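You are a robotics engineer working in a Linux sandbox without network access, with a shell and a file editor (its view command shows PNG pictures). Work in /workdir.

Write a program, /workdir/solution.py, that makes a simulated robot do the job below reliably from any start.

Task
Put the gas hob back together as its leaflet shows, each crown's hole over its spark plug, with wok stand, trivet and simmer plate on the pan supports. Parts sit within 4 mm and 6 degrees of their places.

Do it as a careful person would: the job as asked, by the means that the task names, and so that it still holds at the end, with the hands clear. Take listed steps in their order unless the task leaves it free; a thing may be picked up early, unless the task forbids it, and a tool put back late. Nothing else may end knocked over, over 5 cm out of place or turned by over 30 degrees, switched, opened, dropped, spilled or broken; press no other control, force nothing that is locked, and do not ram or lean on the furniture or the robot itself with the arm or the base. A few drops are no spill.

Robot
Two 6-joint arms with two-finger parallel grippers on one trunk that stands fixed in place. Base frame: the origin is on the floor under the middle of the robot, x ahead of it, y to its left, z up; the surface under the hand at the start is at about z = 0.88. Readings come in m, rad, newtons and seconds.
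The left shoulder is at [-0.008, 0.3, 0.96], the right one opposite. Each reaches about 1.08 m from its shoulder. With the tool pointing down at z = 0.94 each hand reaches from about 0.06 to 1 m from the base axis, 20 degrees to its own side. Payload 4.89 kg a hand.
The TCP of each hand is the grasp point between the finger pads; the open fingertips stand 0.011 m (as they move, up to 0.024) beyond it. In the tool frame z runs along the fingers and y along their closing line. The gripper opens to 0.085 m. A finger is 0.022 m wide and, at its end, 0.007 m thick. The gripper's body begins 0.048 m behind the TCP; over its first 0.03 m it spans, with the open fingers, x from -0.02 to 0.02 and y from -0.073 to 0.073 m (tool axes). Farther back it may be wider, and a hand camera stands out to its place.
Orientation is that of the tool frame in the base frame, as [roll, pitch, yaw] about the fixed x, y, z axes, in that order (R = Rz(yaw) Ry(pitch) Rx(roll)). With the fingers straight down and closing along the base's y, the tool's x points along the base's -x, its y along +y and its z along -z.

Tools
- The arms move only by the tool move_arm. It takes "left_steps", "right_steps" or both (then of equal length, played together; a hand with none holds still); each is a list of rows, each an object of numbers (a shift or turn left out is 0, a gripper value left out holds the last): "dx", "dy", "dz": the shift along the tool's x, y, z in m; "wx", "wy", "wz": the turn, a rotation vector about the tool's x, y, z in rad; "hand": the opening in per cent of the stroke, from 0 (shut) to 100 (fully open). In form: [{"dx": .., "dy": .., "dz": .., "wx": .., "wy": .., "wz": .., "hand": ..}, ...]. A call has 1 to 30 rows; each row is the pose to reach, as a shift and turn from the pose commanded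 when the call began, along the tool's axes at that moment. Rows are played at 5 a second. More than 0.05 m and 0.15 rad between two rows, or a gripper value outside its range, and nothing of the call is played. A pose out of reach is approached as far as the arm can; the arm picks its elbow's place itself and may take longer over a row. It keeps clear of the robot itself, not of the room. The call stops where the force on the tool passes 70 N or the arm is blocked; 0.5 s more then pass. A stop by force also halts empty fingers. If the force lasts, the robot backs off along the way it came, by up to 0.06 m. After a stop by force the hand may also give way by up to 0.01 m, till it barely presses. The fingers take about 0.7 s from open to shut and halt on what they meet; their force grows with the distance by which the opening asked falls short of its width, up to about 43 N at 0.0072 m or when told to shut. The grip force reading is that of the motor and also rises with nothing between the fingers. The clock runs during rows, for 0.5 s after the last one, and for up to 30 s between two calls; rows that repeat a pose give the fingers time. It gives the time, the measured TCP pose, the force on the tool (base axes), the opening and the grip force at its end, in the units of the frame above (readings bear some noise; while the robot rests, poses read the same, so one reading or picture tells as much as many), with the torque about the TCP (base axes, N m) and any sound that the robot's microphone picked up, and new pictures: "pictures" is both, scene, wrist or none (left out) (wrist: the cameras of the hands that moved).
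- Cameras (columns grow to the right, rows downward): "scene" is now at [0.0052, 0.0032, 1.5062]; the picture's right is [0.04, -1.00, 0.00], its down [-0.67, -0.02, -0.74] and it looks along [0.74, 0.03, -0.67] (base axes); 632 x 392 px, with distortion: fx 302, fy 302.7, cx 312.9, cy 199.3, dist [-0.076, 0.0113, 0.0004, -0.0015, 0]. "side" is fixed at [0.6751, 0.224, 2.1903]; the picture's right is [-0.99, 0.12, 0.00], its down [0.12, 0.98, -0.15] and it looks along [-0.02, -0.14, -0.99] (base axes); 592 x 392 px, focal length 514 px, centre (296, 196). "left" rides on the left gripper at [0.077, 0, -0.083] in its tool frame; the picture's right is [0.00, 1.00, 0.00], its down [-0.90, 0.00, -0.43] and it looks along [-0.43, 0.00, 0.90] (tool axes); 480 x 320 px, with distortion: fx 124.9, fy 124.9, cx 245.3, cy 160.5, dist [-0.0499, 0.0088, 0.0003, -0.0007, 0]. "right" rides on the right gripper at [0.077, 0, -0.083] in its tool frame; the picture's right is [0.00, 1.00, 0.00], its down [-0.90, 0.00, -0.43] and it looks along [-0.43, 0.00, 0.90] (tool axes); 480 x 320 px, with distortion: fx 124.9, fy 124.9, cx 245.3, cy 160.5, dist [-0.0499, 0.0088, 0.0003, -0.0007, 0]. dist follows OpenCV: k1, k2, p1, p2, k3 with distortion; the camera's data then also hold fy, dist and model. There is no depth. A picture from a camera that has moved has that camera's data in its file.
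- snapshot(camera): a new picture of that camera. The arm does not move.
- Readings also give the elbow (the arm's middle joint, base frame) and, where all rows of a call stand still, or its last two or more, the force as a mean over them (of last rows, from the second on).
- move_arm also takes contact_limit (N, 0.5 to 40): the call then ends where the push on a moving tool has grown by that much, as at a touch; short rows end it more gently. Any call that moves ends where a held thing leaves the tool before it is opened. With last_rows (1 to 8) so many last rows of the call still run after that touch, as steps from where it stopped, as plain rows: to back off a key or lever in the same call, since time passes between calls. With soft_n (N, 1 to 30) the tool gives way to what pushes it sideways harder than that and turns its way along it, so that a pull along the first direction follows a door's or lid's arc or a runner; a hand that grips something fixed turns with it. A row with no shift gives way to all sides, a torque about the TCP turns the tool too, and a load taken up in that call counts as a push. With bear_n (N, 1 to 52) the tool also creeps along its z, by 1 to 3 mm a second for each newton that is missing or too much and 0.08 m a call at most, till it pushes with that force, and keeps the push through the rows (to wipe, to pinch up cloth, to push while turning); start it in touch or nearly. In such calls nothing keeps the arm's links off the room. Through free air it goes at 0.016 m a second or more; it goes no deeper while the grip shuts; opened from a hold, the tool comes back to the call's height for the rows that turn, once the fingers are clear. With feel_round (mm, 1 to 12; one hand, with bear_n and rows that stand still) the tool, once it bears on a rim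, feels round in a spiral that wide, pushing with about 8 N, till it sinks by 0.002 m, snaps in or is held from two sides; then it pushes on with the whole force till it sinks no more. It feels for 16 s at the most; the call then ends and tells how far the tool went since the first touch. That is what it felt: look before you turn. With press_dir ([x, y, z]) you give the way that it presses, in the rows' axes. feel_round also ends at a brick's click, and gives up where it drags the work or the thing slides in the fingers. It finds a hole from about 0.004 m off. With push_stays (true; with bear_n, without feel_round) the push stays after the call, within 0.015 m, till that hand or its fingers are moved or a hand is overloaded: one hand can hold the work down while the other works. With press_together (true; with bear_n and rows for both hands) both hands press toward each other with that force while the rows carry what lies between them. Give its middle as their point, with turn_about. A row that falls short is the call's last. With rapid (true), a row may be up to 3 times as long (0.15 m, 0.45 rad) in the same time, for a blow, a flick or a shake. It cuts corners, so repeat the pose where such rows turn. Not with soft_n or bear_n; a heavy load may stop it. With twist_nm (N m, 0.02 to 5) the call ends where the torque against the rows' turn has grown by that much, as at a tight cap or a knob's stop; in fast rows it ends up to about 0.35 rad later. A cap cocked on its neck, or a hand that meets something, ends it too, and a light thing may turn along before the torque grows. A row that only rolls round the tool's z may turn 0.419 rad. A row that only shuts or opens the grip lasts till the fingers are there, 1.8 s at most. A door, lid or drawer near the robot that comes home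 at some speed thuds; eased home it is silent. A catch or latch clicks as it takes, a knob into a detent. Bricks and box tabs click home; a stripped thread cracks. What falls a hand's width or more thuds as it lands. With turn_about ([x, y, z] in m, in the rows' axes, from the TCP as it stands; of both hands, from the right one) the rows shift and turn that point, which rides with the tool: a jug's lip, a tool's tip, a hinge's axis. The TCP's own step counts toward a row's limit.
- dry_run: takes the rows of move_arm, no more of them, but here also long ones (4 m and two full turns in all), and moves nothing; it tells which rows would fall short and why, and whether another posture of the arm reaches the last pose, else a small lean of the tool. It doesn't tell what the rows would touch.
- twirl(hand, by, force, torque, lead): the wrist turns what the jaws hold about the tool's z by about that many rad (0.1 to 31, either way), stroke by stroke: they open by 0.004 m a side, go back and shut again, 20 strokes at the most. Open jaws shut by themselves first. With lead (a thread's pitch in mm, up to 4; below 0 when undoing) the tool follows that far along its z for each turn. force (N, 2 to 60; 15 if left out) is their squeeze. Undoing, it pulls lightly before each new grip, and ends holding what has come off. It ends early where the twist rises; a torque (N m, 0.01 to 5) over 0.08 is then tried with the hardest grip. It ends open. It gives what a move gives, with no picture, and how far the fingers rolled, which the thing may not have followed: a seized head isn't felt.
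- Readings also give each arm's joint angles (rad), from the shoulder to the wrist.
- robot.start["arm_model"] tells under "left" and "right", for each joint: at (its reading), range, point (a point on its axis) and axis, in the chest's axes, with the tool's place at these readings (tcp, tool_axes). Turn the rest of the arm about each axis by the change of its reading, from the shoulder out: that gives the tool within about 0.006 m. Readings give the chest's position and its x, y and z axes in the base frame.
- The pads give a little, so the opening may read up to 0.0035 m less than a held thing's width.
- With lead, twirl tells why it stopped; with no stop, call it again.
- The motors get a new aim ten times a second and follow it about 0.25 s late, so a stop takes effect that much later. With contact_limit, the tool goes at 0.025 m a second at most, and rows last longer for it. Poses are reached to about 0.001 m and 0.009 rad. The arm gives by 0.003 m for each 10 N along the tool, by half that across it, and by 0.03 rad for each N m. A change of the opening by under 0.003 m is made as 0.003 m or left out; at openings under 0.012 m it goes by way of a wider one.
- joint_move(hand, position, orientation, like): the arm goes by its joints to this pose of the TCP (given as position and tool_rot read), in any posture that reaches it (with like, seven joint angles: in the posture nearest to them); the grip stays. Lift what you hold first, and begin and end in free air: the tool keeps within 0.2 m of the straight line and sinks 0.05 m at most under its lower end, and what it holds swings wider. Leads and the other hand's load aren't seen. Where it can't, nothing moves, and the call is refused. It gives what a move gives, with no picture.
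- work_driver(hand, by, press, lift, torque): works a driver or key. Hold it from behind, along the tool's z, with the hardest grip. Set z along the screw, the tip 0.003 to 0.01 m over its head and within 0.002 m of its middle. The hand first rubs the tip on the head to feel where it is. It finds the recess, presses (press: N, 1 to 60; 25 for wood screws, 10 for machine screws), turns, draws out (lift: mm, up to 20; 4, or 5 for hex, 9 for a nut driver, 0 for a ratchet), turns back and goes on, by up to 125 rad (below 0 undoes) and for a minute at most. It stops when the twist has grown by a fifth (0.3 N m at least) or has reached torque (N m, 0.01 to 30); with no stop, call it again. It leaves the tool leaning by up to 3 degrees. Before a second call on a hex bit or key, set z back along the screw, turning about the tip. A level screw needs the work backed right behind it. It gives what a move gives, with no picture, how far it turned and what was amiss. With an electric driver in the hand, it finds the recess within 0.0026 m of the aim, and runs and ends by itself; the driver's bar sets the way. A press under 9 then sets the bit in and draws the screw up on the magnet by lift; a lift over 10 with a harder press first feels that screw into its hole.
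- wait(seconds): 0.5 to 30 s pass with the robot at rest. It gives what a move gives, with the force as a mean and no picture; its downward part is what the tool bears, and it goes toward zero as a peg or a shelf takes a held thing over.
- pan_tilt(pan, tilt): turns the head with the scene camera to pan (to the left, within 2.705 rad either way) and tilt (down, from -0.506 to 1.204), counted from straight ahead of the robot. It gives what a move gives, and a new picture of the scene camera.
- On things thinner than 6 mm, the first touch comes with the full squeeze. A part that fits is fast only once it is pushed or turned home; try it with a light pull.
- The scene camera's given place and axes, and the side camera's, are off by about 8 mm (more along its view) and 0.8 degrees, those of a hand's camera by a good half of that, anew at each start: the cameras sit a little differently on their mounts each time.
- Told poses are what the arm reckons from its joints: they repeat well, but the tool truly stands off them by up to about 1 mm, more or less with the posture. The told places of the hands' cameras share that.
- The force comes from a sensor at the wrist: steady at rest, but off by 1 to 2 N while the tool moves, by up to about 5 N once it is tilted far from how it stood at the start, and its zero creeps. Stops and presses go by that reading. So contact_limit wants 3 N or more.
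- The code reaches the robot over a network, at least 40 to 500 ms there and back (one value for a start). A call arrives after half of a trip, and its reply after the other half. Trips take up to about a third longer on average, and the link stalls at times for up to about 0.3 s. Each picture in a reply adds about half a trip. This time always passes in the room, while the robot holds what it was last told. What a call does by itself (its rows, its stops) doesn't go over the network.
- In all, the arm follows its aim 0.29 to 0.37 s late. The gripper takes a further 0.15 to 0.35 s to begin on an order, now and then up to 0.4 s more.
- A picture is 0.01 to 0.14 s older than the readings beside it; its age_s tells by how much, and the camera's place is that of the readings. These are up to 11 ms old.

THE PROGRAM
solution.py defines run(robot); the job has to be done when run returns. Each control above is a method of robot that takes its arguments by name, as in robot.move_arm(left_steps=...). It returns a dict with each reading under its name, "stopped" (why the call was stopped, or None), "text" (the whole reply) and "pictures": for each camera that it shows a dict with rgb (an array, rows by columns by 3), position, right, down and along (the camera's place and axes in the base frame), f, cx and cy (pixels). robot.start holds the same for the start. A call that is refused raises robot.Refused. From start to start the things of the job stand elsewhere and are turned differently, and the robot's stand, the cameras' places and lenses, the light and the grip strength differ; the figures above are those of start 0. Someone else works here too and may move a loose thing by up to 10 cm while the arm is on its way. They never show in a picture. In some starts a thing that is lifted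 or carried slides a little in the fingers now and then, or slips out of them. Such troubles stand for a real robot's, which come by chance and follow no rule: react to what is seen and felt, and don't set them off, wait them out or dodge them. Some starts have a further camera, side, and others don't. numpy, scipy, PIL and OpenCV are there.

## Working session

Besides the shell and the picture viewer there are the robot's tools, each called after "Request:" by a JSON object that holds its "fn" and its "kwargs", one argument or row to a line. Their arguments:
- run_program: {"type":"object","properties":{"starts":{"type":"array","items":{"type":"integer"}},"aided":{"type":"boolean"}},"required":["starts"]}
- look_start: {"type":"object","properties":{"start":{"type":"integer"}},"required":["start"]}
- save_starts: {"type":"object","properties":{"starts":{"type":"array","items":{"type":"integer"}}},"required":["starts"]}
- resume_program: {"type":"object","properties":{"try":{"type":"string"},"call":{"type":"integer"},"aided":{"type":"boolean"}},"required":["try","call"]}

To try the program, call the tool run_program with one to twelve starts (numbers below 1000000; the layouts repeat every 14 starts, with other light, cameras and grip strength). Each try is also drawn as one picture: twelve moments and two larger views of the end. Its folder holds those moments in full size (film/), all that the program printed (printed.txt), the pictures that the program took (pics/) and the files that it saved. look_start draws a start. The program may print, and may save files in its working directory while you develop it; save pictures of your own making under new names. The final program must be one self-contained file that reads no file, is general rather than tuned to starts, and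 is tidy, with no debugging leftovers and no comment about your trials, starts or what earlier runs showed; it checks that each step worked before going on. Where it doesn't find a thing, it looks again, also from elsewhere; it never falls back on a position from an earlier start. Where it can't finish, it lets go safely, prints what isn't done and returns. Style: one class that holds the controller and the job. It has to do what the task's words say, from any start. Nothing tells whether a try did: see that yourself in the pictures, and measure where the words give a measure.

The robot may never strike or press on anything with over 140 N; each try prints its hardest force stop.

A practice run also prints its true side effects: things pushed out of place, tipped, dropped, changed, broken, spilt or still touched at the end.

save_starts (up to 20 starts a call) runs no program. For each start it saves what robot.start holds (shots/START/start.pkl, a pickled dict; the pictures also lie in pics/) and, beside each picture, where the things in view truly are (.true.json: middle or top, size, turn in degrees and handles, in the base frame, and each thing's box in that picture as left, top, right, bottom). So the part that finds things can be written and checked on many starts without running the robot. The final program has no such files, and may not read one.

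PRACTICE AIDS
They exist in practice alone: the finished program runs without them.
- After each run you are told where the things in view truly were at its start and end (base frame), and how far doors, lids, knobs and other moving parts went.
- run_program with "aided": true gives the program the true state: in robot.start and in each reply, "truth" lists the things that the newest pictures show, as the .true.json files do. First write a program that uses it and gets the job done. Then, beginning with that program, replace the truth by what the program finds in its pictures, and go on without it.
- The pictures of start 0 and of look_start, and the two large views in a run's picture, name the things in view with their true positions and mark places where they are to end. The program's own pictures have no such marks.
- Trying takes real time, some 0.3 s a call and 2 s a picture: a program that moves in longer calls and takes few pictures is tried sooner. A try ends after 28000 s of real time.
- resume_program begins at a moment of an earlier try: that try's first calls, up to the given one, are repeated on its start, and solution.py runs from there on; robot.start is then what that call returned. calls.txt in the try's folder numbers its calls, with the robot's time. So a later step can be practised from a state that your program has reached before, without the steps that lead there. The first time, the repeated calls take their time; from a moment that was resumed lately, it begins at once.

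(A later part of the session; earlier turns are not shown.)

```bash
cd /workdir && ls && cat src/a_head.py src/b_motion.py
```

```text
__pycache__
build.py
cal.py
dev.py
ds.py
hob.py
lay.py
leaf_fit.pkl
leaf_top.npy
lib.py
m0right.npy
mock.py
mont.py
pics
runs
shots
solution.py
src
start0
t1.py
t2.py
t3.py
t4.py
t5.py
t6.py
t7.py
t8.py
t9.py
tab.py
v
"""Puts the gas hob back together: crowns, caps, pan supports, then the accessories.

Places are given in the hob's frame: the origin is on the counter under the middle of the
glass, x points to the back, y to the left and z up. Lengths are in m, angles in rad.
"""
from types import SimpleNamespace as Record

import cv2
import numpy as np
from scipy.interpolate import interp1d
from scipy.ndimage import gaussian_filter1d, map_coordinates
from scipy.optimize import least_squares
from scipy.spatial.transform import Rotation, Slerp

DEG = np.pi / 180
UP = np.array([0., 0., 1.])
HANDS = ('right', 'left')

# The robot.
COUNTER = .88
STROKE = .085
CAMERA_AT = np.array([.077, 0, -.083])
CAMERA_AXES = Rotation.from_matrix([[0, -.9027, -.4303], [1, 0, 0], [0, -.4303, .9027]]).as_matrix()
PARK = {'right': (.35, -.6, 1.12), 'left': (.35, .62, 1.3)}

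# The hob.
GLASS = np.array([.232, .288, .005])
CALIBRATION = ((.03, -.02, .17, -150, 0), (.08, .0, .26, -90, 0), (.0, -.06, .17, -45, 15),
               (.0, -.04, .17, 0, 0), (.15, -.15, .3, 0, -20), (.03, -.08, .24, 45, 15),
               (.07, -.04, .17, 90, 0), (.1, -.03, .22, 135, -10))
SURVEY = ((-.13, .42), (-.33, .42), (-.33, .65), (-.1, .68), (.13, .62), (.15, .42))
MAP_LOW, MAP_HIGH, MAP_PITCH = np.array([-.7, -.45]), np.array([.65, 1.1]), .003
TALL = .3


def rot(vector):
    return cv2.Rodrigues(np.array(vector, float))[0]


def rotvec(matrix):
    return Rotation.from_matrix(matrix).as_rotvec()


def spin(angle):
    return rot([0, 0, angle])


def toward(angle):
    """Level unit vectors at the given angles."""
    return np.stack([np.cos(angle), np.sin(angle), np.zeros_like(angle)], -1)


def wrap(angle, period=2 * np.pi):
    return (angle + period / 2) % period - period / 2


def at(point, z):
    return np.array([point[0], point[1], z])


def apart(a, b):
    """The level distance between two points."""
    return np.linalg.norm((np.asarray(a) - b)[..., :2], axis=-1)


def down(heading, lean=0.):
    """Tool axes with the fingers down, leaning toward the heading that the camera faces."""
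    return spin(heading) @ rot([0, -lean, 0]) @ np.diag([-1., 1., -1.])


def tip_length(width):
    """How far the fingertips stand beyond the TCP at this opening."""
    return np.sqrt(.0571 ** 2 - (width / 2 - .005) ** 2) - .0325


def hand_boxes(width):
    """Low and high corners of the hand's left half in tool axes: pad, link, knuckle, body."""
    half, tip = width / 2, tip_length(width)
    return np.array([[(-.011, half, tip - .038), (.011, half + .007, tip)],
                     [(-.014, half - .002, tip - .062), (.014, half + .024, tip - .036)],
                     [(-.02, .7 * half, -.1), (.02, .058 + .35 * half, tip - .06)],
                     [(-.035, 0, -.24), (.035, .04, -.062)]])


class HobJob:
    """The controller and the job. A step that fails raises RuntimeError and is tried again."""

    def __init__(self, robot):
        self.robot = robot
        self.reply = robot.start
        chest, axes = np.array(self.reply['chest position']), np.array(self.reply['chest axes']).T
        self.arms = {}
        for hand in HANDS:
            model, used = robot.start['arm_model'][hand], [0, 1, 3, 4, 5, 6]
            self.arms[hand] = Record(
                home=np.array(model['at'])[used], limits=np.array(model['range'])[used],
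                points=np.array(model['point'])[used] @ axes.T + chest,
                axes=np.array(model['axis'])[used] @ axes.T,
                tcp=axes @ model['tcp'] + chest, tool=axes @ np.array(model['tool_axes']).T,
                origin=COUNTER * UP, yaw=0., mount=np.zeros(6), calibrated=False, parked=False,
                aim=None)
        self.table = self.grid(MAP_LOW, MAP_HIGH, MAP_PITCH, 0)
        self.worktop = (abs(self.table[..., 0] + .06) < .38) & (abs(self.table[..., 1] - .53) < .22)
        self.heights = np.zeros(self.worktop.shape)
        self.parts = {}
        self.surveyed = []

    # ------------------------------------------------------------------ kinematics

    def to_base(self, hand, p, R):
        arm = self.arms[hand]
        return arm.origin + spin(arm.yaw) @ p, spin(arm.yaw) @ R

    def to_hob(self, hand, p, R):
        arm = self.arms[hand]
        return (np.asarray(p) - arm.origin) @ spin(arm.yaw), spin(-arm.yaw) @ R

    def base_pose(self, hand):
        return (np.array(self.reply[hand + '_position'], float),
                Rotation.from_euler('xyz', self.reply[hand + '_tool_rot']).as_matrix())

    def pose(self, hand):
        return self.to_hob(hand, *self.base_pose(hand))

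    def width(self, hand):
        return self.reply[hand + '_grip_width']

    def force(self, hand):
        return np.array(self.reply[hand + '_ft_force']) @ spin(self.arms[hand].yaw)

    def joints(self, hand):
        return np.array(self.reply[hand + '_joint angles'])[[0, 1, 3, 4, 5, 6]]

    def chain(self, hand, q):
        """The tool's pose and the joints' points and axes at these angles, in the base frame."""
        arm = self.arms[hand]
        t, R, points, axes = np.zeros(3), np.eye(3), [], []
        for point, axis, turn in zip(arm.points, arm.axes, q - arm.home):
            points.append(R @ point + t)
            axes.append(R @ axis)
            step = rot(axis * turn)
            t, R = t + R @ (point - step @ point), R @ step
        return R @ arm.tcp + t, R @ arm.tool, np.array(points), np.array(axes)

    def solve(self, hand, p, R, margin=0.):
        """Joint angles for a pose in the arm's usual posture, or None if it is out of reach."""
        arm = self.arms[hand]
        p, R = self.to_base(hand, p, R)
        q = arm.home.copy()
        low, high = arm.limits.T.copy()
        low[[2, 4]] = .15 + margin, .15
        for _ in range(40):
            t, tool, points, axes = self.chain(hand, q)
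            error = np.r_[p - t, .3 * np.cross(tool[:, 2], R[:, 2])]
            if np.linalg.norm(error) < 5e-4:
                roll = np.arctan2(np.cross(tool[:, 0], R[:, 0]) @ axes[5], tool[:, 0] @ R[:, 0])
                q[5] = wrap(q[5] + roll)
                return q if abs(q[5]) < high[5] - .03 - margin / 2 else None
            swing = axes[:5] - np.outer(axes[:5] @ tool[:, 2], tool[:, 2])
            J = np.hstack([np.cross(axes[:5], t - points[:5]), .3 * swing])
            step = np.linalg.solve(J @ J.T + 1e-4 * np.eye(5), J @ error)
            q[:5] = np.clip(q[:5] + step / max(1, abs(step).max() / .5), low[:5], high[:5])
        return None

    # ------------------------------------------------------------------ motion

    def play(self, hand, poses, width=None, pressing=False, **options):
        """Runs the tool through the poses and tells why it stopped early, if it did.

        Rows count from the measured pose, or while pressing from the pose last aimed at.
        """
        arm = self.arms[hand]
        arm.parked = False
        p0, R0 = arm.aim if pressing else self.pose(hand)
        rows = []
        for p, R in poses:
            numbers = np.r_[(p - p0) @ R0, rotvec(R0.T @ R)].tolist()
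            rows.append(dict(zip(('dx', 'dy', 'dz', 'wx', 'wy', 'wz'), numbers)))
            if width is not None:
                rows[-1]['hand'] = float(np.clip(100 * width / STROKE, 0, 100))
        self.reply = self.robot.move_arm(**{hand + '_steps': rows}, **options)
        arm.aim = self.pose(hand) if self.reply['stopped'] else poses[-1]
        return self.reply['stopped']

    def swing(self, hand, p, R0, R):
        """The tool's axes as a function of the share of a turn, the way round that the wrist allows."""
        q0, q1 = self.joints(hand), self.solve(hand, p, R)
        if q1 is None:
            raise RuntimeError(f'a pose is out of reach of the {hand} arm')
        if abs(q1 - q0).max() < 1:
            return Slerp([0, 1], Rotation.from_matrix([R0, R]))
        shares = np.linspace(0, 1, 13)
        turns = [self.to_hob(hand, *self.chain(hand, q0 + s * (q1 - q0))[:2])[1] for s in shares[1:-1]]
        return Slerp(shares, Rotation.from_matrix([R0, *turns, R]))

    def follow(self, hand, points, turns, width=None, step=.04, turn=.13, pressing=False, **options):
        """Follows a finely sampled path and tells whether a touch that was asked for ended it."""
        effort = np.maximum(np.linalg.norm(np.diff(points, axis=0), axis=1) / step,
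                            (turns[:-1].inv() * turns[1:]).magnitude() / turn)
        clock = np.r_[0, np.cumsum(effort + 1e-9)]
        ticks = np.linspace(0, clock[-1], int(clock[-1]) + 2)[1:]
        poses = list(zip(interp1d(clock, points, axis=0)(ticks), Slerp(clock, turns)(ticks).as_matrix()))
        poses += [poses[-1]] * (2 if 'pictures' in options else 1)
        count = 1 + (len(poses) - 1) // 30
        for k, piece in enumerate(np.array_split(np.arange(len(poses)), count)):
            settings = {key: options[key] for key in options if key != 'pictures' or k == count - 1}
            stopped = self.play(hand, [poses[i] for i in piece], width, pressing or k > 0, **settings)
            if stopped and 'contact_limit' in options and 'changed by' in stopped:
                return True
            if stopped:
                raise RuntimeError(stopped)
        return False

    def move(self, hand, p, R=None, width=None, pressing=False, **options):
        """Moves in a straight line."""
        p0, R0 = self.arms[hand].aim if pressing else self.pose(hand)
        shares = np.linspace(0, 1, 25)
        turns = self.swing(hand, p, R0, R0 if R is None else R)(shares)
        return self.follow(hand, p0 + np.outer(shares, p - p0), turns, width, pressing=pressing, **options)

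    def touch(self, hand, p, limit=4, step=.002):
        """Moves slowly toward p and tells whether something was met on the way."""
        return self.move(hand, p, step=step, contact_limit=limit)

    def rise(self, hand, z, step=.04):
        p, R = self.pose(hand)
        if p[2] < z:
            self.move(hand, at(p, z), R, step=step)

    def grip(self, hand, width):
        """Drives the fingers to an opening and gives the opening that they reach."""
        self.play(hand, [self.arms[hand].aim] * 4, width, pressing=True)
        return self.width(hand)
```

```bash
cd /workdir && cat src/c_camera.py src/d_room.py
```

```text
    # ------------------------------------------------------------------ cameras

    def view(self, name):
        """The named camera's picture in the last reply, with what is needed to measure in it."""
        picture = self.reply['pictures'][name]
        rgb = np.asarray(picture['rgb'], np.float32)
        view = Record(
            rgb=rgb, gray=rgb.mean(2), hand=name if name in HANDS else None,
            focal=np.array([picture['f'], picture.get('fy', picture['f'])]),
            centre=np.array([picture['cx'], picture['cy']]) - .5,
            lens=np.array(picture.get('dist', np.zeros(5)), float), free=np.ones(rgb.shape[:2], np.float32))
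        if view.hand:
            view.pose = self.base_pose(name)
            view.free = self.past_the_hand(view, self.width(name))
        else:
            axes = np.column_stack([picture[key] for key in ('right', 'down', 'along')])
            view.pose = np.array(picture['position'], float), Rotation.from_matrix(axes).as_matrix()
        return view

    def past_the_hand(self, view, width):
        """1 for the pixels of a hand camera that do not show the hand itself, else 0."""
        rows, columns = view.gray.shape
        pixels = np.dstack(np.meshgrid(np.arange(1.5, columns, 4), np.arange(1.5, rows, 4)))
        flat = cv2.undistortPoints(((pixels - view.centre) / view.focal).reshape(-1, 1, 2), np.eye(3), view.lens)
        rays = np.c_[flat[:, 0], np.ones(len(flat))] @ CAMERA_AXES.T
        rays[:, 1] = abs(rays[:, 1]) + 1e-9
        free = np.ones(len(rays), bool)
        for low, high in hand_boxes(width):
            a, b = (low - .004 - CAMERA_AT) / rays, (high + .004 - CAMERA_AT) / rays
            enter, leave = np.minimum(a, b).max(1), np.maximum(a, b).min(1)
            free &= (enter > leave) | (leave < 0)
        free = cv2.resize(free.reshape(pixels.shape[:2]).astype(np.float32), (columns, rows))
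        return (free > .99).astype(np.float32)

    def look(self, hand, p, R, width=None):
        self.move(hand, p, R, width, pictures='wrist')
        return self.view(hand)

    def camera(self, view):
        """Where the camera of a view was, and its axes."""
        p, R = self.to_hob(view.hand or 'right', *view.pose)
        if view.hand:
            mount = self.arms[view.hand].mount
            p, R = p + R @ (CAMERA_AT + mount[:3]), R @ CAMERA_AXES @ rot(mount[3:])
        return p, R

    def project(self, view, points):
        p, R = self.camera(view)
        seen = (points - p) @ R
        depth = np.maximum(seen[..., 2], 1e-3)
        x, y = seen[..., 0] / depth, seen[..., 1] / depth
        r, (k1, k2, p1, p2, k3) = x * x + y * y, view.lens
        gain = 1 + r * (k1 + r * (k2 + r * k3))
        pixels = np.stack([x * gain + 2 * p1 * x * y + p2 * (r + 2 * x * x),
                           y * gain + 2 * p2 * x * y + p1 * (r + 2 * y * y)], -1) * view.focal + view.centre
        pixels[r > 6] = -99
        return pixels

    def sample(self, view, points, image=None):
        """What a view shows at a table of points; NaN where it does not show them."""
        pixels = self.project(view, points).astype(np.float32)
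        values = cv2.remap(view.gray if image is None else image, pixels, None, cv2.INTER_LINEAR)
        values[cv2.remap(view.free, pixels, None, cv2.INTER_LINEAR) < .99] = np.nan
        return values

    @staticmethod
    def grid(low, high, pitch, z):
        x, y = np.meshgrid(*(np.arange(a, b + pitch / 2, pitch) for a, b in zip(low, high)), indexing='ij')
        return np.dstack([x, y, np.full_like(x, z)])

    @staticmethod
    def blend(layers, share=.5):
        """The quantile over the layers of those that hold a value at a place."""
        ranked = np.sort(layers, axis=0)
        count = np.isfinite(ranked).sum(0)
        rank = np.round(share * np.maximum(count - 1, 0)).astype(int)
        return np.take_along_axis(ranked, rank[None], 0)[0]

    def edges(self, view, points, outward, reach):
        """The strongest dark-to-light edge within reach (pixels) of each point of an outline.

        Gives its pixel, the outward direction in the picture, and whether there is one.
        """
        pixels = self.project(view, points)
        along = self.project(view, points + 1e-3 * np.cross(UP, outward)) - pixels
        across = along[:, ::-1] * [-1, 1] / (np.linalg.norm(along, axis=1)[:, None] + 1e-9)
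        across *= np.sign((across * (self.project(view, points + 1e-3 * outward) - pixels)).sum(1))[:, None]
        shifts = np.arange(-reach - 2, reach + 2.1, .25)
        line = (pixels[:, None] + across[:, None] * shifts[:, None]).transpose(2, 0, 1)[::-1]
        slope = 4 * gaussian_filter1d(map_coordinates(view.gray, line, order=1), 2.5, order=1)
        peak, row = slope[:, 8:-8].argmax(1) + 8, np.arange(len(points))
        a, b, c = slope[row, peak - 1], slope[row, peak], slope[row, peak + 1]
        found = (b >= np.maximum(a, c)) & (b > 10) & (map_coordinates(view.free, line, order=1).min(1) > .99)
        shift = shifts[peak] + .125 * (a - c) / np.minimum(a - 2 * b + c, -1e-6)
        return pixels + across * shift[:, None], across, found

    # ------------------------------------------------------------------ the hob's frame

    def spot_hob(self, views):
        """Sets both arms' frames roughly, from the dark rectangle of the glass."""
        for arm in self.arms.values():
            arm.origin, arm.yaw = COUNTER * UP, 0.
        table = self.grid((-1.3, -1.3), (1.3, 1.3), .01, GLASS[2])
        light = self.blend([self.sample(v, table) / np.percentile(v.gray, 85) for v in views])
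        dark = np.nan_to_num(np.clip((.35 - light) / .15, -1, 1))
        stamp, best = self.grid((-.42, -.42), (.42, .42), .01, 0), (-np.inf,)
        for yaw in np.arange(-90, 90, 1.5) * DEG:
            outside = (abs(stamp @ spin(yaw)) - GLASS)[..., :2].max(2)
            inner, border = outside < 0, abs(outside - .02) < .02
            rim = abs(outside + .02) < .02
            kernel = (inner / inner.sum() + rim / rim.sum()) / 2 - border / border.sum()
            score = cv2.filter2D(dark.astype(np.float32), -1, kernel)
            best = max(best, (score.max(), yaw, tuple(table.reshape(-1, 3)[score.argmax()])))
        score, yaw, middle = best
        if toward(yaw) @ middle < 0:
            yaw += np.pi
        for arm in self.arms.values():
            arm.origin, arm.yaw = at(middle, COUNTER), yaw
        return score > 1

    def find_hob(self):
        views = [self.view(name) for name in ('scene', *HANDS)]
        for pan in (-.5, 0, -1, .5, None):
            if self.spot_hob(views):
                return
            if pan is not None:
                self.reply = self.robot.pan_tilt(pan=pan, tilt=.7)
                views.append(self.view('scene'))
        raise RuntimeError('the hob is not in sight')

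    def fit_glass(self, hand, views):
        """Fits the camera's mount and the arm's frame to the glass's edges; gives the misfit."""
        arm = self.arms[hand]
        run = np.linspace(-.96, .96, 50)[:, None]
        outward = np.repeat(toward(np.arange(4) * np.pi / 2), 50, 0)
        outline = (outward + np.tile(run, (4, 1)) * np.cross(UP, outward)) * GLASS

        def settle(x):
            arm.mount, arm.origin, arm.yaw = x[:6], at(x[6:8], arm.origin[2]), x[8]

        def silhouette(view):
            behind = ((outline - self.camera(view)[0]) * outward).sum(1) > 0
            return outline + np.outer(behind, GLASS[2] * UP)

        def misfit(x):
            settle(x)
            parts = [((self.project(view, points) - pixels) * across).sum(1) - x[9]
                     for view, points, pixels, across in marks]
            return np.concatenate(parts + [x[:6] * 30])

        x = np.r_[arm.mount, arm.origin[:2], arm.yaw, 0]
        for reach in (16, 8, 3, 2):
            marks = []
            for view in views:
                points = silhouette(view)
                pixels, across, found = self.edges(view, points, outward, reach)
                marks.append((view, points[found], pixels[found], across[found]))
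            fit = least_squares(misfit, x, loss='cauchy', f_scale=reach / 6, x_scale='jac')
            x = fit.x
            settle(x)
        return np.median(abs(fit.fun)) if len(fit.fun) > 40 * len(views) else np.inf

    def calibrate(self, hand):
        """Feels the height of the glass and looks at its front left corner from all sides."""
        arm = self.arms[hand]
        corner = GLASS * [-1, 1, 0]
        spot = corner + [.04, -.04, 0]
        self.move(hand, at(spot, .2), down(0), STROKE)
        self.move(hand, at(spot, .045), down(0), 0)
        if not self.touch(hand, at(spot, .015)):
            raise RuntimeError('the glass is not where it was seen')
        arm.origin = arm.origin + UP * (self.pose(hand)[0][2] - tip_length(0) - GLASS[2])
        self.rise(hand, .1)
        views = []
        for x, y, z, heading, lean in CALIBRATION:
            R = down(heading * DEG, lean * DEG)
            p = corner + [x, y, z] - R @ CAMERA_AT
            if self.solve(hand, p, R, .1) is not None:
                views.append(self.look(hand, p, R, STROKE))
        if self.fit_glass(hand, views) > .4:
            raise RuntimeError('the edges of the glass are not clear')
        arm.calibrated = True
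        return views

    # ------------------------------------------------------------------ obstacles and routes

    def bare(self, view):
        """1 for the pixels that look like the empty counter: light, pale and smooth."""
        counter = np.nanpercentile(self.sample(view, self.table[::4, ::4], view.rgb)[self.worktop[::4, ::4]], 65, axis=0)
        tone = cv2.GaussianBlur(view.rgb / counter.astype(np.float32), (0, 0), 1)
        light = tone.mean(2)
        plain = (light > .55) & (np.ptp(tone, axis=2) < .15 * light) & (np.hypot(*np.gradient(light)) < .04)
        return cv2.erode(plain.astype(np.float32), np.ones((3, 3)))

    def map_obstacles(self, views):
        """Carves a height map: space is free where the counter or a known part is seen through it."""
        x, y = self.table[..., 0], self.table[..., 1]
        aisle = (x < -.44) & (y < .76) | (x < -.22) & (y < .36) | (x < GLASS[0] + .012) & (y < GLASS[1] + .012)
        known = aisle.copy()
        for part in self.parts.values():
            if part.place is not None:
                known |= apart(self.table, part.place) < part.radius + .012 + part.height / 2
        floors = [(known | (self.sample(v, self.table, self.bare(v)) > .5)).astype(np.float32) for v in views]
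        levels = np.r_[np.arange(0, .05, .005), np.arange(.05, .161, .01)]
        self.heights = np.zeros_like(x)
        for z, above in zip(levels, np.r_[levels[1:], TALL]):
            through = 0
            for view, floor in zip(views, floors):
                eye = self.camera(view)[0]
                gain, (row, column) = eye[2] / max(eye[2] - z, .02), (eye[:2] - MAP_LOW) / MAP_PITCH
                warp = np.array([[gain, 0, column * (1 - gain)], [0, gain, row * (1 - gain)]])
                through = through + cv2.warpAffine(floor, warp, floor.shape[::-1], flags=cv2.WARP_INVERSE_MAP)
            self.heights[(through < 1.5) & (self.heights >= z - .011)] = above
        disc = cv2.getStructuringElement(cv2.MORPH_ELLIPSE, (9, 9))
        bulk = cv2.morphologyEx(self.heights, cv2.MORPH_OPEN, disc)
        tall = cv2.dilate(bulk, disc)
        self.heights = np.where(tall > .11, tall, np.minimum(self.heights, np.clip(bulk, .03, .06)))
        self.heights[aisle] = 0
        self.heights[(x > .34) | (y < -GLASS[1] - .04) & (x > -GLASS[0])] = TALL

    def relief(self, without=None):
        """The height map with the hob and the known parts on it; the bare counter lies at -1."""
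        heights = np.where(self.heights > 0, self.heights, -1)
        heights[(abs(self.table) < GLASS).all(2)] = GLASS[2]
        for part in self.parts.values():
            if part is not without and part.place is not None:
                inside = apart(self.table, part.place) < part.radius
                heights[inside] = np.maximum(heights[inside], part.place[2] + part.height)
        return heights

    @staticmethod
    def cloud(width, count):
        """Points of the hand in tool axes, blurred the more the farther they are from the fingertips."""
        random = np.random.default_rng(0)
        camera = [(.03, 0, -.11), (.1, .025, -.065)]
        clouds = []
        for (low, high), blur in zip([*hand_boxes(width), camera], (.002, .005, .01, .01, .01)):
            points = random.uniform(low, high, (count, 3)) + random.normal(0, blur, (count, 3)) * [1, 1, 0]
            points[:, 2] = high[2] - (high[2] - points[:, 2]) ** 2 / (high[2] - low[2])
            clouds += [points, points * [-1 if high[0] == -low[0] else 1, -1, 1]]
        return np.vstack(clouds)

    @staticmethod
    def crowding(heights, points):
        """The share of the points that lie under the height map."""
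        cell = np.clip(np.round((points[..., :2] - MAP_LOW) / MAP_PITCH).astype(int), 0, np.array(heights.shape) - 1)
        return np.clip((heights[cell[..., 0], cell[..., 1]] - points[..., 2]) / .002, 0, 1).mean()

    def travel(self, hand, p, R, width=None, clear=.075, load=None, **options):
        """Goes up, across by the freest way with the fingertips that high, and down to the pose."""
        p0, R0 = self.pose(hand)
        first, last = (at(end, max(end[2], clear + tip_length(0))) for end in (p0, p))
        swing = self.swing(hand, p, R0, R)
        heights, cloud = self.relief(), self.cloud(max(self.width(hand), width or 0), 30)
        if load is not None:
            cloud = np.vstack([cloud, load])
        shares, routes = np.linspace(0, 1, 31), []
        vias = [(first + last) / 2, at(first, last[2]), at(last, first[2])]
        vias += list(self.grid((-.3, -.05), (.1, .55), .15, max(first[2], last[2])).reshape(-1, 3))
        for via in vias:
            points = interp1d([0, .5, 1], [first, via, last], axis=0)(shares)
            length = np.linalg.norm([first - via, via - last], axis=1).sum()
            for early, late in ((0, 1), (0, .5), (.5, 1), (.3, .7)):
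                turns = swing(np.clip((shares - early) / (late - early), 0, 1))
                swept = points[:, None] + cloud @ turns.as_matrix().transpose(0, 2, 1)
                routes.append((300 * self.crowding(heights, swept) + length - .01 * (late - early), points, turns))
        for _, points, turns in sorted(routes, key=lambda route: route[0]):
            if all(self.solve(hand, points[k], turns[k].as_matrix()) is not None for k in (15, 8, 22)):
                return self.follow(hand, np.vstack([p0, points, p]), turns[np.r_[0, :31, 30]], width, **options)
        raise RuntimeError(f'no way leads the {hand} arm there')

    def park(self, hand):
        if not self.arms[hand].parked:
            self.travel(hand, *self.to_hob(hand, PARK[hand], down(0)))
            self.arms[hand].parked = True

    def reach(self, hand, p, R):
        """Joint angles for a pose that the arm can take with ease, coming from above; else None."""
        q = self.solve(hand, p, R, .1)
        return q if q is not None and (p[2] > .12 or self.solve(hand, at(p, .12), R, .1) is not None) else None

    def freest(self, hand, poses, width, without=None):
        """The cost and the index of the reachable pose that keeps the hand clearest of things."""
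        heights, cloud = self.relief(without), self.cloud(width, 300)
        roll, best = self.joints(hand)[5], (np.inf, None)
        costs = [self.crowding(heights, p + cloud @ R.T) for p, R in poses]
        for k in np.argsort(costs):
            q = self.reach(hand, *poses[k]) if costs[k] < best[0] else None
            if q is not None:
                best = min(best, (costs[k] + 2e-4 * abs(q[5] - roll), k))
        return best

    def look_down(self, hand, eye, leans=(0, 15), headings=np.arange(-180, 180, 15)):
        """Takes a picture with the hand's camera at the eye; None if the arm cannot get it there."""
        for lean in leans:
            poses = [(eye - R @ CAMERA_AT, R) for R in (down(a * DEG, lean * DEG) for a in headings)]
            cost, k = self.freest(hand, poses, STROKE)
            if cost < .003:
                self.travel(hand, *poses[k], STROKE, clear=.06, pictures='wrist')
                return self.view(hand)
        return None

    def use(self, hand):
        """Gets the other arm out of the way, and this one calibrated."""
        for other in HANDS:
            if other != hand:
                self.park(other)
        if not self.arms[hand].calibrated:
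            self.travel(hand, np.array([-.25, .3, .25]), down(0))
            self.surveyed += self.calibrate(hand)
```

```bash
cd /workdir && cat t4.py t9.py dev.py ds.py mock.py t6.py build.py solution.py
```

```text
from ds import *
from scipy.signal import fftconvolve
cap=lambda r:[(0,r-3,0,.2)]
P={'wok burner ring':([(64,2),(33.3,2)],[(0,28,.75,2),(38,60,0,.2)]),'large burner cap':([(48.7,2)],cap(49)),'medium burner cap':([(36.3,2)],cap(36)),'small burner cap':([(25.8,2)],cap(26)),'wok centre cap':([(22.5,2)],cap(22)),
'small burner crown':([(23.2,14)],[(0,4,0,.36),(7,19,.3,.6)]),'medium burner crown':([(32,14)],[(0,4,0,.36),(8,28,.3,.6)]),'large burner crown':([(44,14)],[(0,4,0,.36),(10,40,.3,.6)]),'wok burner crown':([(61.5,14)],[(0,57,.35,.65)]),
'brass trivet':([(50,14)],[(0,12,.6,2),(44,49,0,.45)]),'wok stand':([(68.5,22),(76.7,22)],[(0,40,.8,2),(60,68,.4,.72)]),'simmer plate':([(69.3,11)],[(0,55,.7,1.05),(55,66,.7,1.05)])}
pitch=.002
def fields(J,V,z):
    g=J.grid((-.5,.25),(.33,.85),pitch,z/1e3); F=[];L=[]
    for v in V:
        im=J.sample(v,g,v.rgb); im=(im/np.nanpercentile(im.reshape(-1,3),65,axis=0)).min(2); L.append(im)
        gx,gy=np.gradient(cv2.GaussianBlur(im,(5,5),.7)); c=gx+1j*gy; m=abs(c); top=np.maximum(cv2.dilate(np.nan_to_num(m),np.ones((5,5))),.02); F.append((c/top)**2*(m/top)**2)
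    F=np.array(F); n=np.isfinite(F).sum(0)
    return g,np.nansum(F,0)/np.maximum(n,1),np.nan_to_num(J.blend(np.array(L)))
R={n:[] for n in P}
for J in JS[:1]+JS[2:]:
    V=[v for k,v in J.V.items() if k.startswith('sur')]; T={}
    C={z:fields(J,V,z) for z in {p[0][0][1] for p in P.values()}}; done=[]
    for n,(rings,bands) in P.items():
        g,F,L=C[rings[0][1]]; k=J.grid((-.08,-.08),(.08,.08),pitch,0); kk=k[...,0]+1j*k[...,1]; w=sum(np.exp(-.5*((abs(kk)-r/1e3)/.001)**2) for r,z in rings); w/=w.sum(); r=max(rings)[0]/1e3
        S=fftconvolve(F,w*np.exp(-2j*np.angle(kk)),'same').real; c=[cen(J,v,n)[0] for v in V if n in v.truth][-1]
        tones=[]
        for a,b,lo,hi in bands:
            w=(abs(kk)*1e3>=a)&(abs(kk)*1e3<=b); t=fftconvolve(L,w/w.sum(),'same'); S-=2*abs(t-np.clip(t,lo,hi)); tones.append(t)
        for q,rq in done: S[apart(g,q)<rq+r-.01]=-1
        done.append((c,r))
        d=apart(g,c); i=np.unravel_index(np.where(d<.008,S,-9).argmax(),S.shape); j=np.unravel_index(np.where(d>.02,S,-9).argmax(),S.shape)
        R[n].append([S[i],S[j],d[i]*1e3,d[j]*1e3]+[t[i] for t in tones])
for n,x in R.items():
    x=np.array(x); print(n.ljust(20),x[:,0].round(2),x[:,1].round(2),'err',x[:,2].max().round(1),x[:,3].round(),[(t.min().round(2).item(),t.max().round(2).item()) for t in x[:,4:].T])
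from ds import *
from scipy.optimize import minimize
def notch(a,r0,r1,z,h): return [(a,r0,r1,z,.8,1),(-a,r0,r1,z,.8,1),(0,r1-7,r1,z,h,-1)]
M={'small burner crown':dict(rings=[(4.5,17.5,1),(14,16,-1),(18,19.5,1),(23.5,16,0)],bars=notch(15,11,21,19,3.5)+[(120,13,20,19,1.4,1),(-120,13,20,19,1.4,1)],sym=1),
'medium burner crown':dict(rings=[(5.5,15.5,1),(24.5,15,-1),(27,17.5,1),(32,14.5,0)],bars=notch(12,17,30,17.2,4.5)+[(120,22,28,17.2,1.6,1),(-120,22,28,17.2,1.6,1)],sym=1),
'large burner crown':dict(rings=[(7.5,16,1),(36.5,13,-1),(39,17.5,1),(44.5,13.5,0)],bars=notch(8,28,42,17.2,4.2)+[(120,34,40,17.2,1.8,1),(-120,34,40,17.2,1.8,1)],sym=1),
'wok burner crown':dict(rings=[(4.5,17,1),(16.5,22,1),(40.5,20,1),(56.5,22,1),(61.5,18.5,0)],bars=[(a,28,38,16,9.3,-1) for a in(80,200,320)],sym=3),
'brass trivet':dict(rings=[(50,14,0)],bars=[(a,14,40,15,2.6,0) for a in(45,135,225,315)],sym=4),
'wok stand':dict(rings=[(68.5,23.5,1),(76.7,22,0)],bars=[b for a in(45,135,225,315) for b in ((a,70,78,40,2.5,0),(a,60,68,29,2.5,0))],sym=4),
'simmer plate':dict(rings=[(19,12,-1),(21,12,1),(34,12,-1),(36,12,1),(49,12,-1),(51,12,1),(69.3,11,0)],bars=[(0,60,108,19,8.3,0)],sym=1),
'small burner cap':dict(rings=[(26.3,1.5,1)],bars=[],sym=0),'wok burner ring':dict(rings=[(64.7,1.5,1),(32.8,3,-1)],bars=[],sym=0)}
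def pairs(m):
    P=[];N=[];S=[];B=[]
    for r,z,s in m['rings']:
        u=toward(np.linspace(0,2*np.pi,int(12+r*1.2),endpoint=False)); P.append(u*r+z*UP); N.append(u); S+=[s]*len(u); B+=[0]*len(u)
    for a,r0,r1,z,h,s in m['bars']:
        u,t=toward(np.array([a,a+90])*DEG); r=np.linspace(r0,r1,10)[:,None]
        for side in(1,-1): P.append(u*r+z*UP+side*h*t); N.append(np.tile(side*t,(10,1))); S+=[-s]*10; B+=[1]*10
    P,N=np.vstack(P)/1e3,np.vstack(N)*.0009; return np.stack([P-N,P+N]),np.array(S),np.array(B,bool)
def score(J,V,mod,C,Y,sel=slice(None)):
    pp,S,B=mod; pp=pp[:,sel]; S=S[sel]; c,s=np.cos(Y)[:,None,None],np.sin(Y)[:,None,None]
    W=np.stack([c*pp[...,0]-s*pp[...,1],s*pp[...,0]+c*pp[...,1],pp[...,2]+0*c],-1)+C[:,None,None]; out=[]
    for v in V:
        I=J.sample(v,W.reshape(len(W),-1,3),v.tone).reshape(len(W),2,-1); d=I[:,1]-I[:,0]; d=d/np.sqrt(abs(d)+.03); out.append(np.where(S==0,abs(d),d*S))
    return np.nanmean(out,axis=(0,2))
def fit(J,V,m,c):
    mod=pairs(m); y=0;mg=0
    for span,pitch in((.006,.0015),(.0015,.0005)):
        C=J.grid(c[:2]-span,c[:2]+span,pitch,c[2]).reshape(-1,3); c=C[score(J,V,mod,C,np.zeros(len(C)),~mod[2]).argmax()]
    if m['sym']:
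        Y=np.arange(0,360/m['sym'],1.5)*DEG; s=score(J,V,mod,np.tile(c,(len(Y),1)),Y,mod[2]); y=Y[s.argmax()]; mg=s[abs(wrap(Y-y,2*np.pi/m['sym']))>.15].max()/s.max()
    for h in(.0006,.0003):
        G=np.stack(np.meshgrid(*[[-1,0,1]]*3),-1).reshape(-1,3)
        for it in range(4):
            s=score(J,V,mod,c+G*[h,h,0],y+G[:,2]*h/.03); g=G[s.argmax()]; c=c+g*[h,h,0]; y+=g[2]*h/.03
    return c,y,s.max(),mg
for n,m in M.items():
    R={1:[],3:[]}
    for J in JS:
        V=[v for k,v in J.V.items() if k.startswith(n) and n in v.truth and apart(J.camera(v)[0],cen(J,v,n)[0])<.1]
        if not V: continue
        c0,y0=cen(J,V[-1],n); V=[v for v in V if apart(cen(J,v,n)[0],c0)<.002]
        for v in V: v.tone=(v.rgb.min(2)/np.percentile(v.gray,85)).astype(np.float32)
        for key,W in [(3,V)]+[(1,[v]) for v in V]:
            c,y,s,mg=fit(J,W,m,c0+[.003,-.002,0]); R[key].append([*(c-c0)[:2]*1e3,wrap(y-y0,2*np.pi/max(m['sym'],1))/DEG*(m['sym']>0),s,mg])
    for key in(3,1):
        x=np.array(R[key]); print(n.ljust(20),key,'mean',x[:,:3].mean(0).round(1),'max',abs(x[:,:3]).max(0).round(1),'sd',x[:,:3].std(0).round(1),'score',x[:,3].min().round(2),x[:,3].max().round(2),'2nd',np.sort(x[:,4])[-3:].round(2))
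import sys; sys.path.insert(0,'/workdir')
import pickle, numpy as np, copy, hob, glob, cv2
from hob import *
from lib import save
import os
for _f in "abc":
    if os.getcwd()=="/workdir" and os.path.exists(f"v/{_f}.png"): os.remove(f"v/{_f}.png")
np.set_printoptions(precision=4,suppress=True,linewidth=170)
def pack(v):
    d=dict(vars(v)); d['rgb']=v.rgb.astype(np.uint8); d['free']=v.free>0; d.pop('gray'); return d
def unpack(d):
    v=Record(**d); v.rgb=v.rgb.astype(np.float32); v.gray=v.rgb.mean(2); v.free=v.free.astype(np.float32); return v
def load(run,start='*',cls=None):
    import lib
    f=glob.glob(f'/workdir/runs/{run:03d}_start{start}')[0]; D=pickle.load(open(f+'/data.pkl','rb')); J=(cls or hob.HobJob)(Record(start=lib.start(0))); J.arms=D['arms']; J.start=int(f.split('start')[-1])
    J.V={k:unpack(v) for k,v in D['views'].items()}; J.D=D; return J
def truthH(J,t,hand='right'):
    return J.to_hob(hand,np.array(t['centre'],float),np.eye(3))[0],np.radians(t.get('yaw',0))-J.arms[hand].yaw
from dev import *
import warnings; warnings.simplefilter('ignore')
JS=[load(r,s) for r,s in [(32,9),(32,2)]+[(34,s) for s in (14,15,17,19,26,36)]]
def cen(J,v,n):
    if n not in v.truth: return None,None
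    c,y=truthH(J,v.truth[n],v.hand)
    if 'simmer' in n: y=y-134*DEG; c=c-.013*toward(y)
    return at(c,0),y
"""kinematic stand-in: checks reach, row limits, link heights"""
from dev import *
import lib
class Bot:
    class Refused(Exception): pass
    def __init__(s,n): s.start=lib.start(n%14); s.r=dict(s.start); s.J=HobJob(s); s.n=0; s.t=0; s.low=9; s.log=[]
    def move_arm(s,**kw):
        h='left' if 'left_steps' in kw else 'right'; J=s.J; J.reply=s.r; p0,R0=J.pose(h); rows=kw[h+'_steps']; assert 1<=len(rows)<=30
        pp,Rp=p0,R0; s.r=r=dict(s.r); q0=J.joints(h)
        for x in rows:
            p=p0+R0@[x.get(k,0) for k in('dx','dy','dz')]; R=R0@rot([x.get(k,0) for k in('wx','wy','wz')])
            assert np.linalg.norm(p-pp)<.0501 and np.linalg.norm(rotvec(Rp.T@R))<.1501,('row',np.linalg.norm(p-pp),np.linalg.norm(rotvec(Rp.T@R)))
            q=J.solve(h,p,R)
            if q is None: print('  UNREACH',h,p,R[:,2]); q=q0
            if abs(q-q0).max()>.6: print('  JUMP',h,p,q-q0)
            q0=q; pp,Rp=p,R; s.log.append((h,p,R,q))
            if 'hand' in x: r[h+'_grip_width']=x['hand']*.00085
        pb,Rb=J.to_base(h,p,R); r[h+'_position']=pb; r[h+'_tool_rot']=Rotation.from_matrix(Rb).as_euler('xyz'); r[h+'_joint angles']=np.insert(q,2,0)
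        r['stopped']=None; s.n+=1; s.t+=len(rows)*.2+.8; r['time']=s.t; return r
def frame(J,n):
    R,t=lib.toK(n)
    for a in J.arms.values(): a.origin=R@[.7305,-.39,.88]+t; a.yaw=np.arctan2(R[1,0],R[0,0])
from mock import *
import time
for n in (14,19,26):
    O=load(33,n); J=HobJob(Bot(n)); frame(J,n); J.heights=O.D['heights']; J.view=lambda h:1; h='left' if n!=26 else 'right'; T={}
    for v in O.V.values(): T.update(v.truth)
    names=[k for k in T if any(x in k for x in('crown','cap','burner ring','trivet','stand','simmer'))]
    for k in names: t=T[k]; J.parts[k]=Record(place=at(truthH(J,t,h)[0],0),radius=t['size'][0]/2,height=t['size'][2])
    t=time.time()
    for k in names:
        P=J.parts[k]; c=P.place; z=max(.135,P.height+.03+1.7*P.radius)
        for off in ((0,0),(-.04,.03),(.0,-.05)):
            if J.look_down(h,c+[*off,z]) is None: print('no view',k,off)
    print(n,time.time()-t,J.robot.t,J.robot.n)
    H=J.relief(); im=cv2.applyColorMap((255*np.sqrt(np.clip(H,0,.3)/.3)).astype(np.uint8),cv2.COLORMAP_TURBO)[::-1,::-1,::-1]
    globals().setdefault('ims',[]).append(cv2.resize(np.ascontiguousarray(im[80:400,30:330]),None,fx=1.5,fy=1.5))
save('a',ims)
import glob
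s=''.join(open(f).read() for f in sorted(glob.glob('/workdir/src/?_*.py')))
open('/workdir/hob.py','w').write(s)
import sys,os; sys.path.insert(0,'/workdir')
from dev import *
class D(HobJob):
    V={}; T={}; tag='x'
    def view(s,name):
        v=super().view(name); v.truth={t['name']:t for t in s.reply['truth'] if 'size' in t}; s.T.update(v.truth); s.V[f'{s.tag}{len(s.V):03d}']=pack(v); return v
    def fit_glass(s,h,V):
        e=super().fit_glass(h,V); a=s.arms[h]; print(h,len(V),round(e,3),a.origin,np.degrees(a.yaw).round(2),a.mount); return e
def run(robot):
    J=D(robot)
    try:
        J.tag='start'; J.find_hob()
        h='left' if J.solve('left',np.array([0,.45,.1]),down(0),.1) is not None else 'right'
        J.tag='cal'; J.use(h); J.tag='sur'; J.rise(h,.29)
        for x,y in SURVEY:
            v=J.look_down(h,np.array([x,y,.4]),(-15,0,15),(-90,-150,90,0))
            if v is None: print('no station',x,y)
            else: J.surveyed.append(v)
        names=[n for n in J.T if any(k in n for k in('crown','cap','burner ring','trivet','stand','simmer'))]
        for n in names: t=J.T[n]; J.parts[n]=Record(place=at(truthH(J,t,h)[0],0),radius=t['size'][0]/2,height=t['size'][2])
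        J.map_obstacles(J.surveyed)
        for n in names:
            if 'cap' in n and 'small' not in n: continue
            P=J.parts[n]; c=at(truthH(J,J.T[n],h)[0],0); J.tag=n+'_'; z=max(.135,P.height+.03+1.7*P.radius)
            for off in ((0,0),(-.04,.03),(.0,-.05))[:1 if 'cap' in n or 'ring' in n else 3]:
                if J.look_down(h,c+[*off,z]) is None: print('no view',n,off)
            poses=[(at(c,P.height+.025),down(a*DEG)) for a in range(-180,180,15)]; cost,k=J.freest(h,poses,STROKE,P)
            if k is None: print('unreachable',n); continue
            J.travel(h,*poses[k],pictures='wrist'); J.view(h)
        J.tag='bwok'; J.look_down(h,np.array([-.0751,.1633,.14]))
        J.tag='bmedium'; J.look_down(h,np.array([.1258,.1505,.14]))
        print(J.reply['time'])
    finally:
        pickle.dump(dict(arms=J.arms,views=J.V,heights=J.heights),open('data.pkl','wb'))
```

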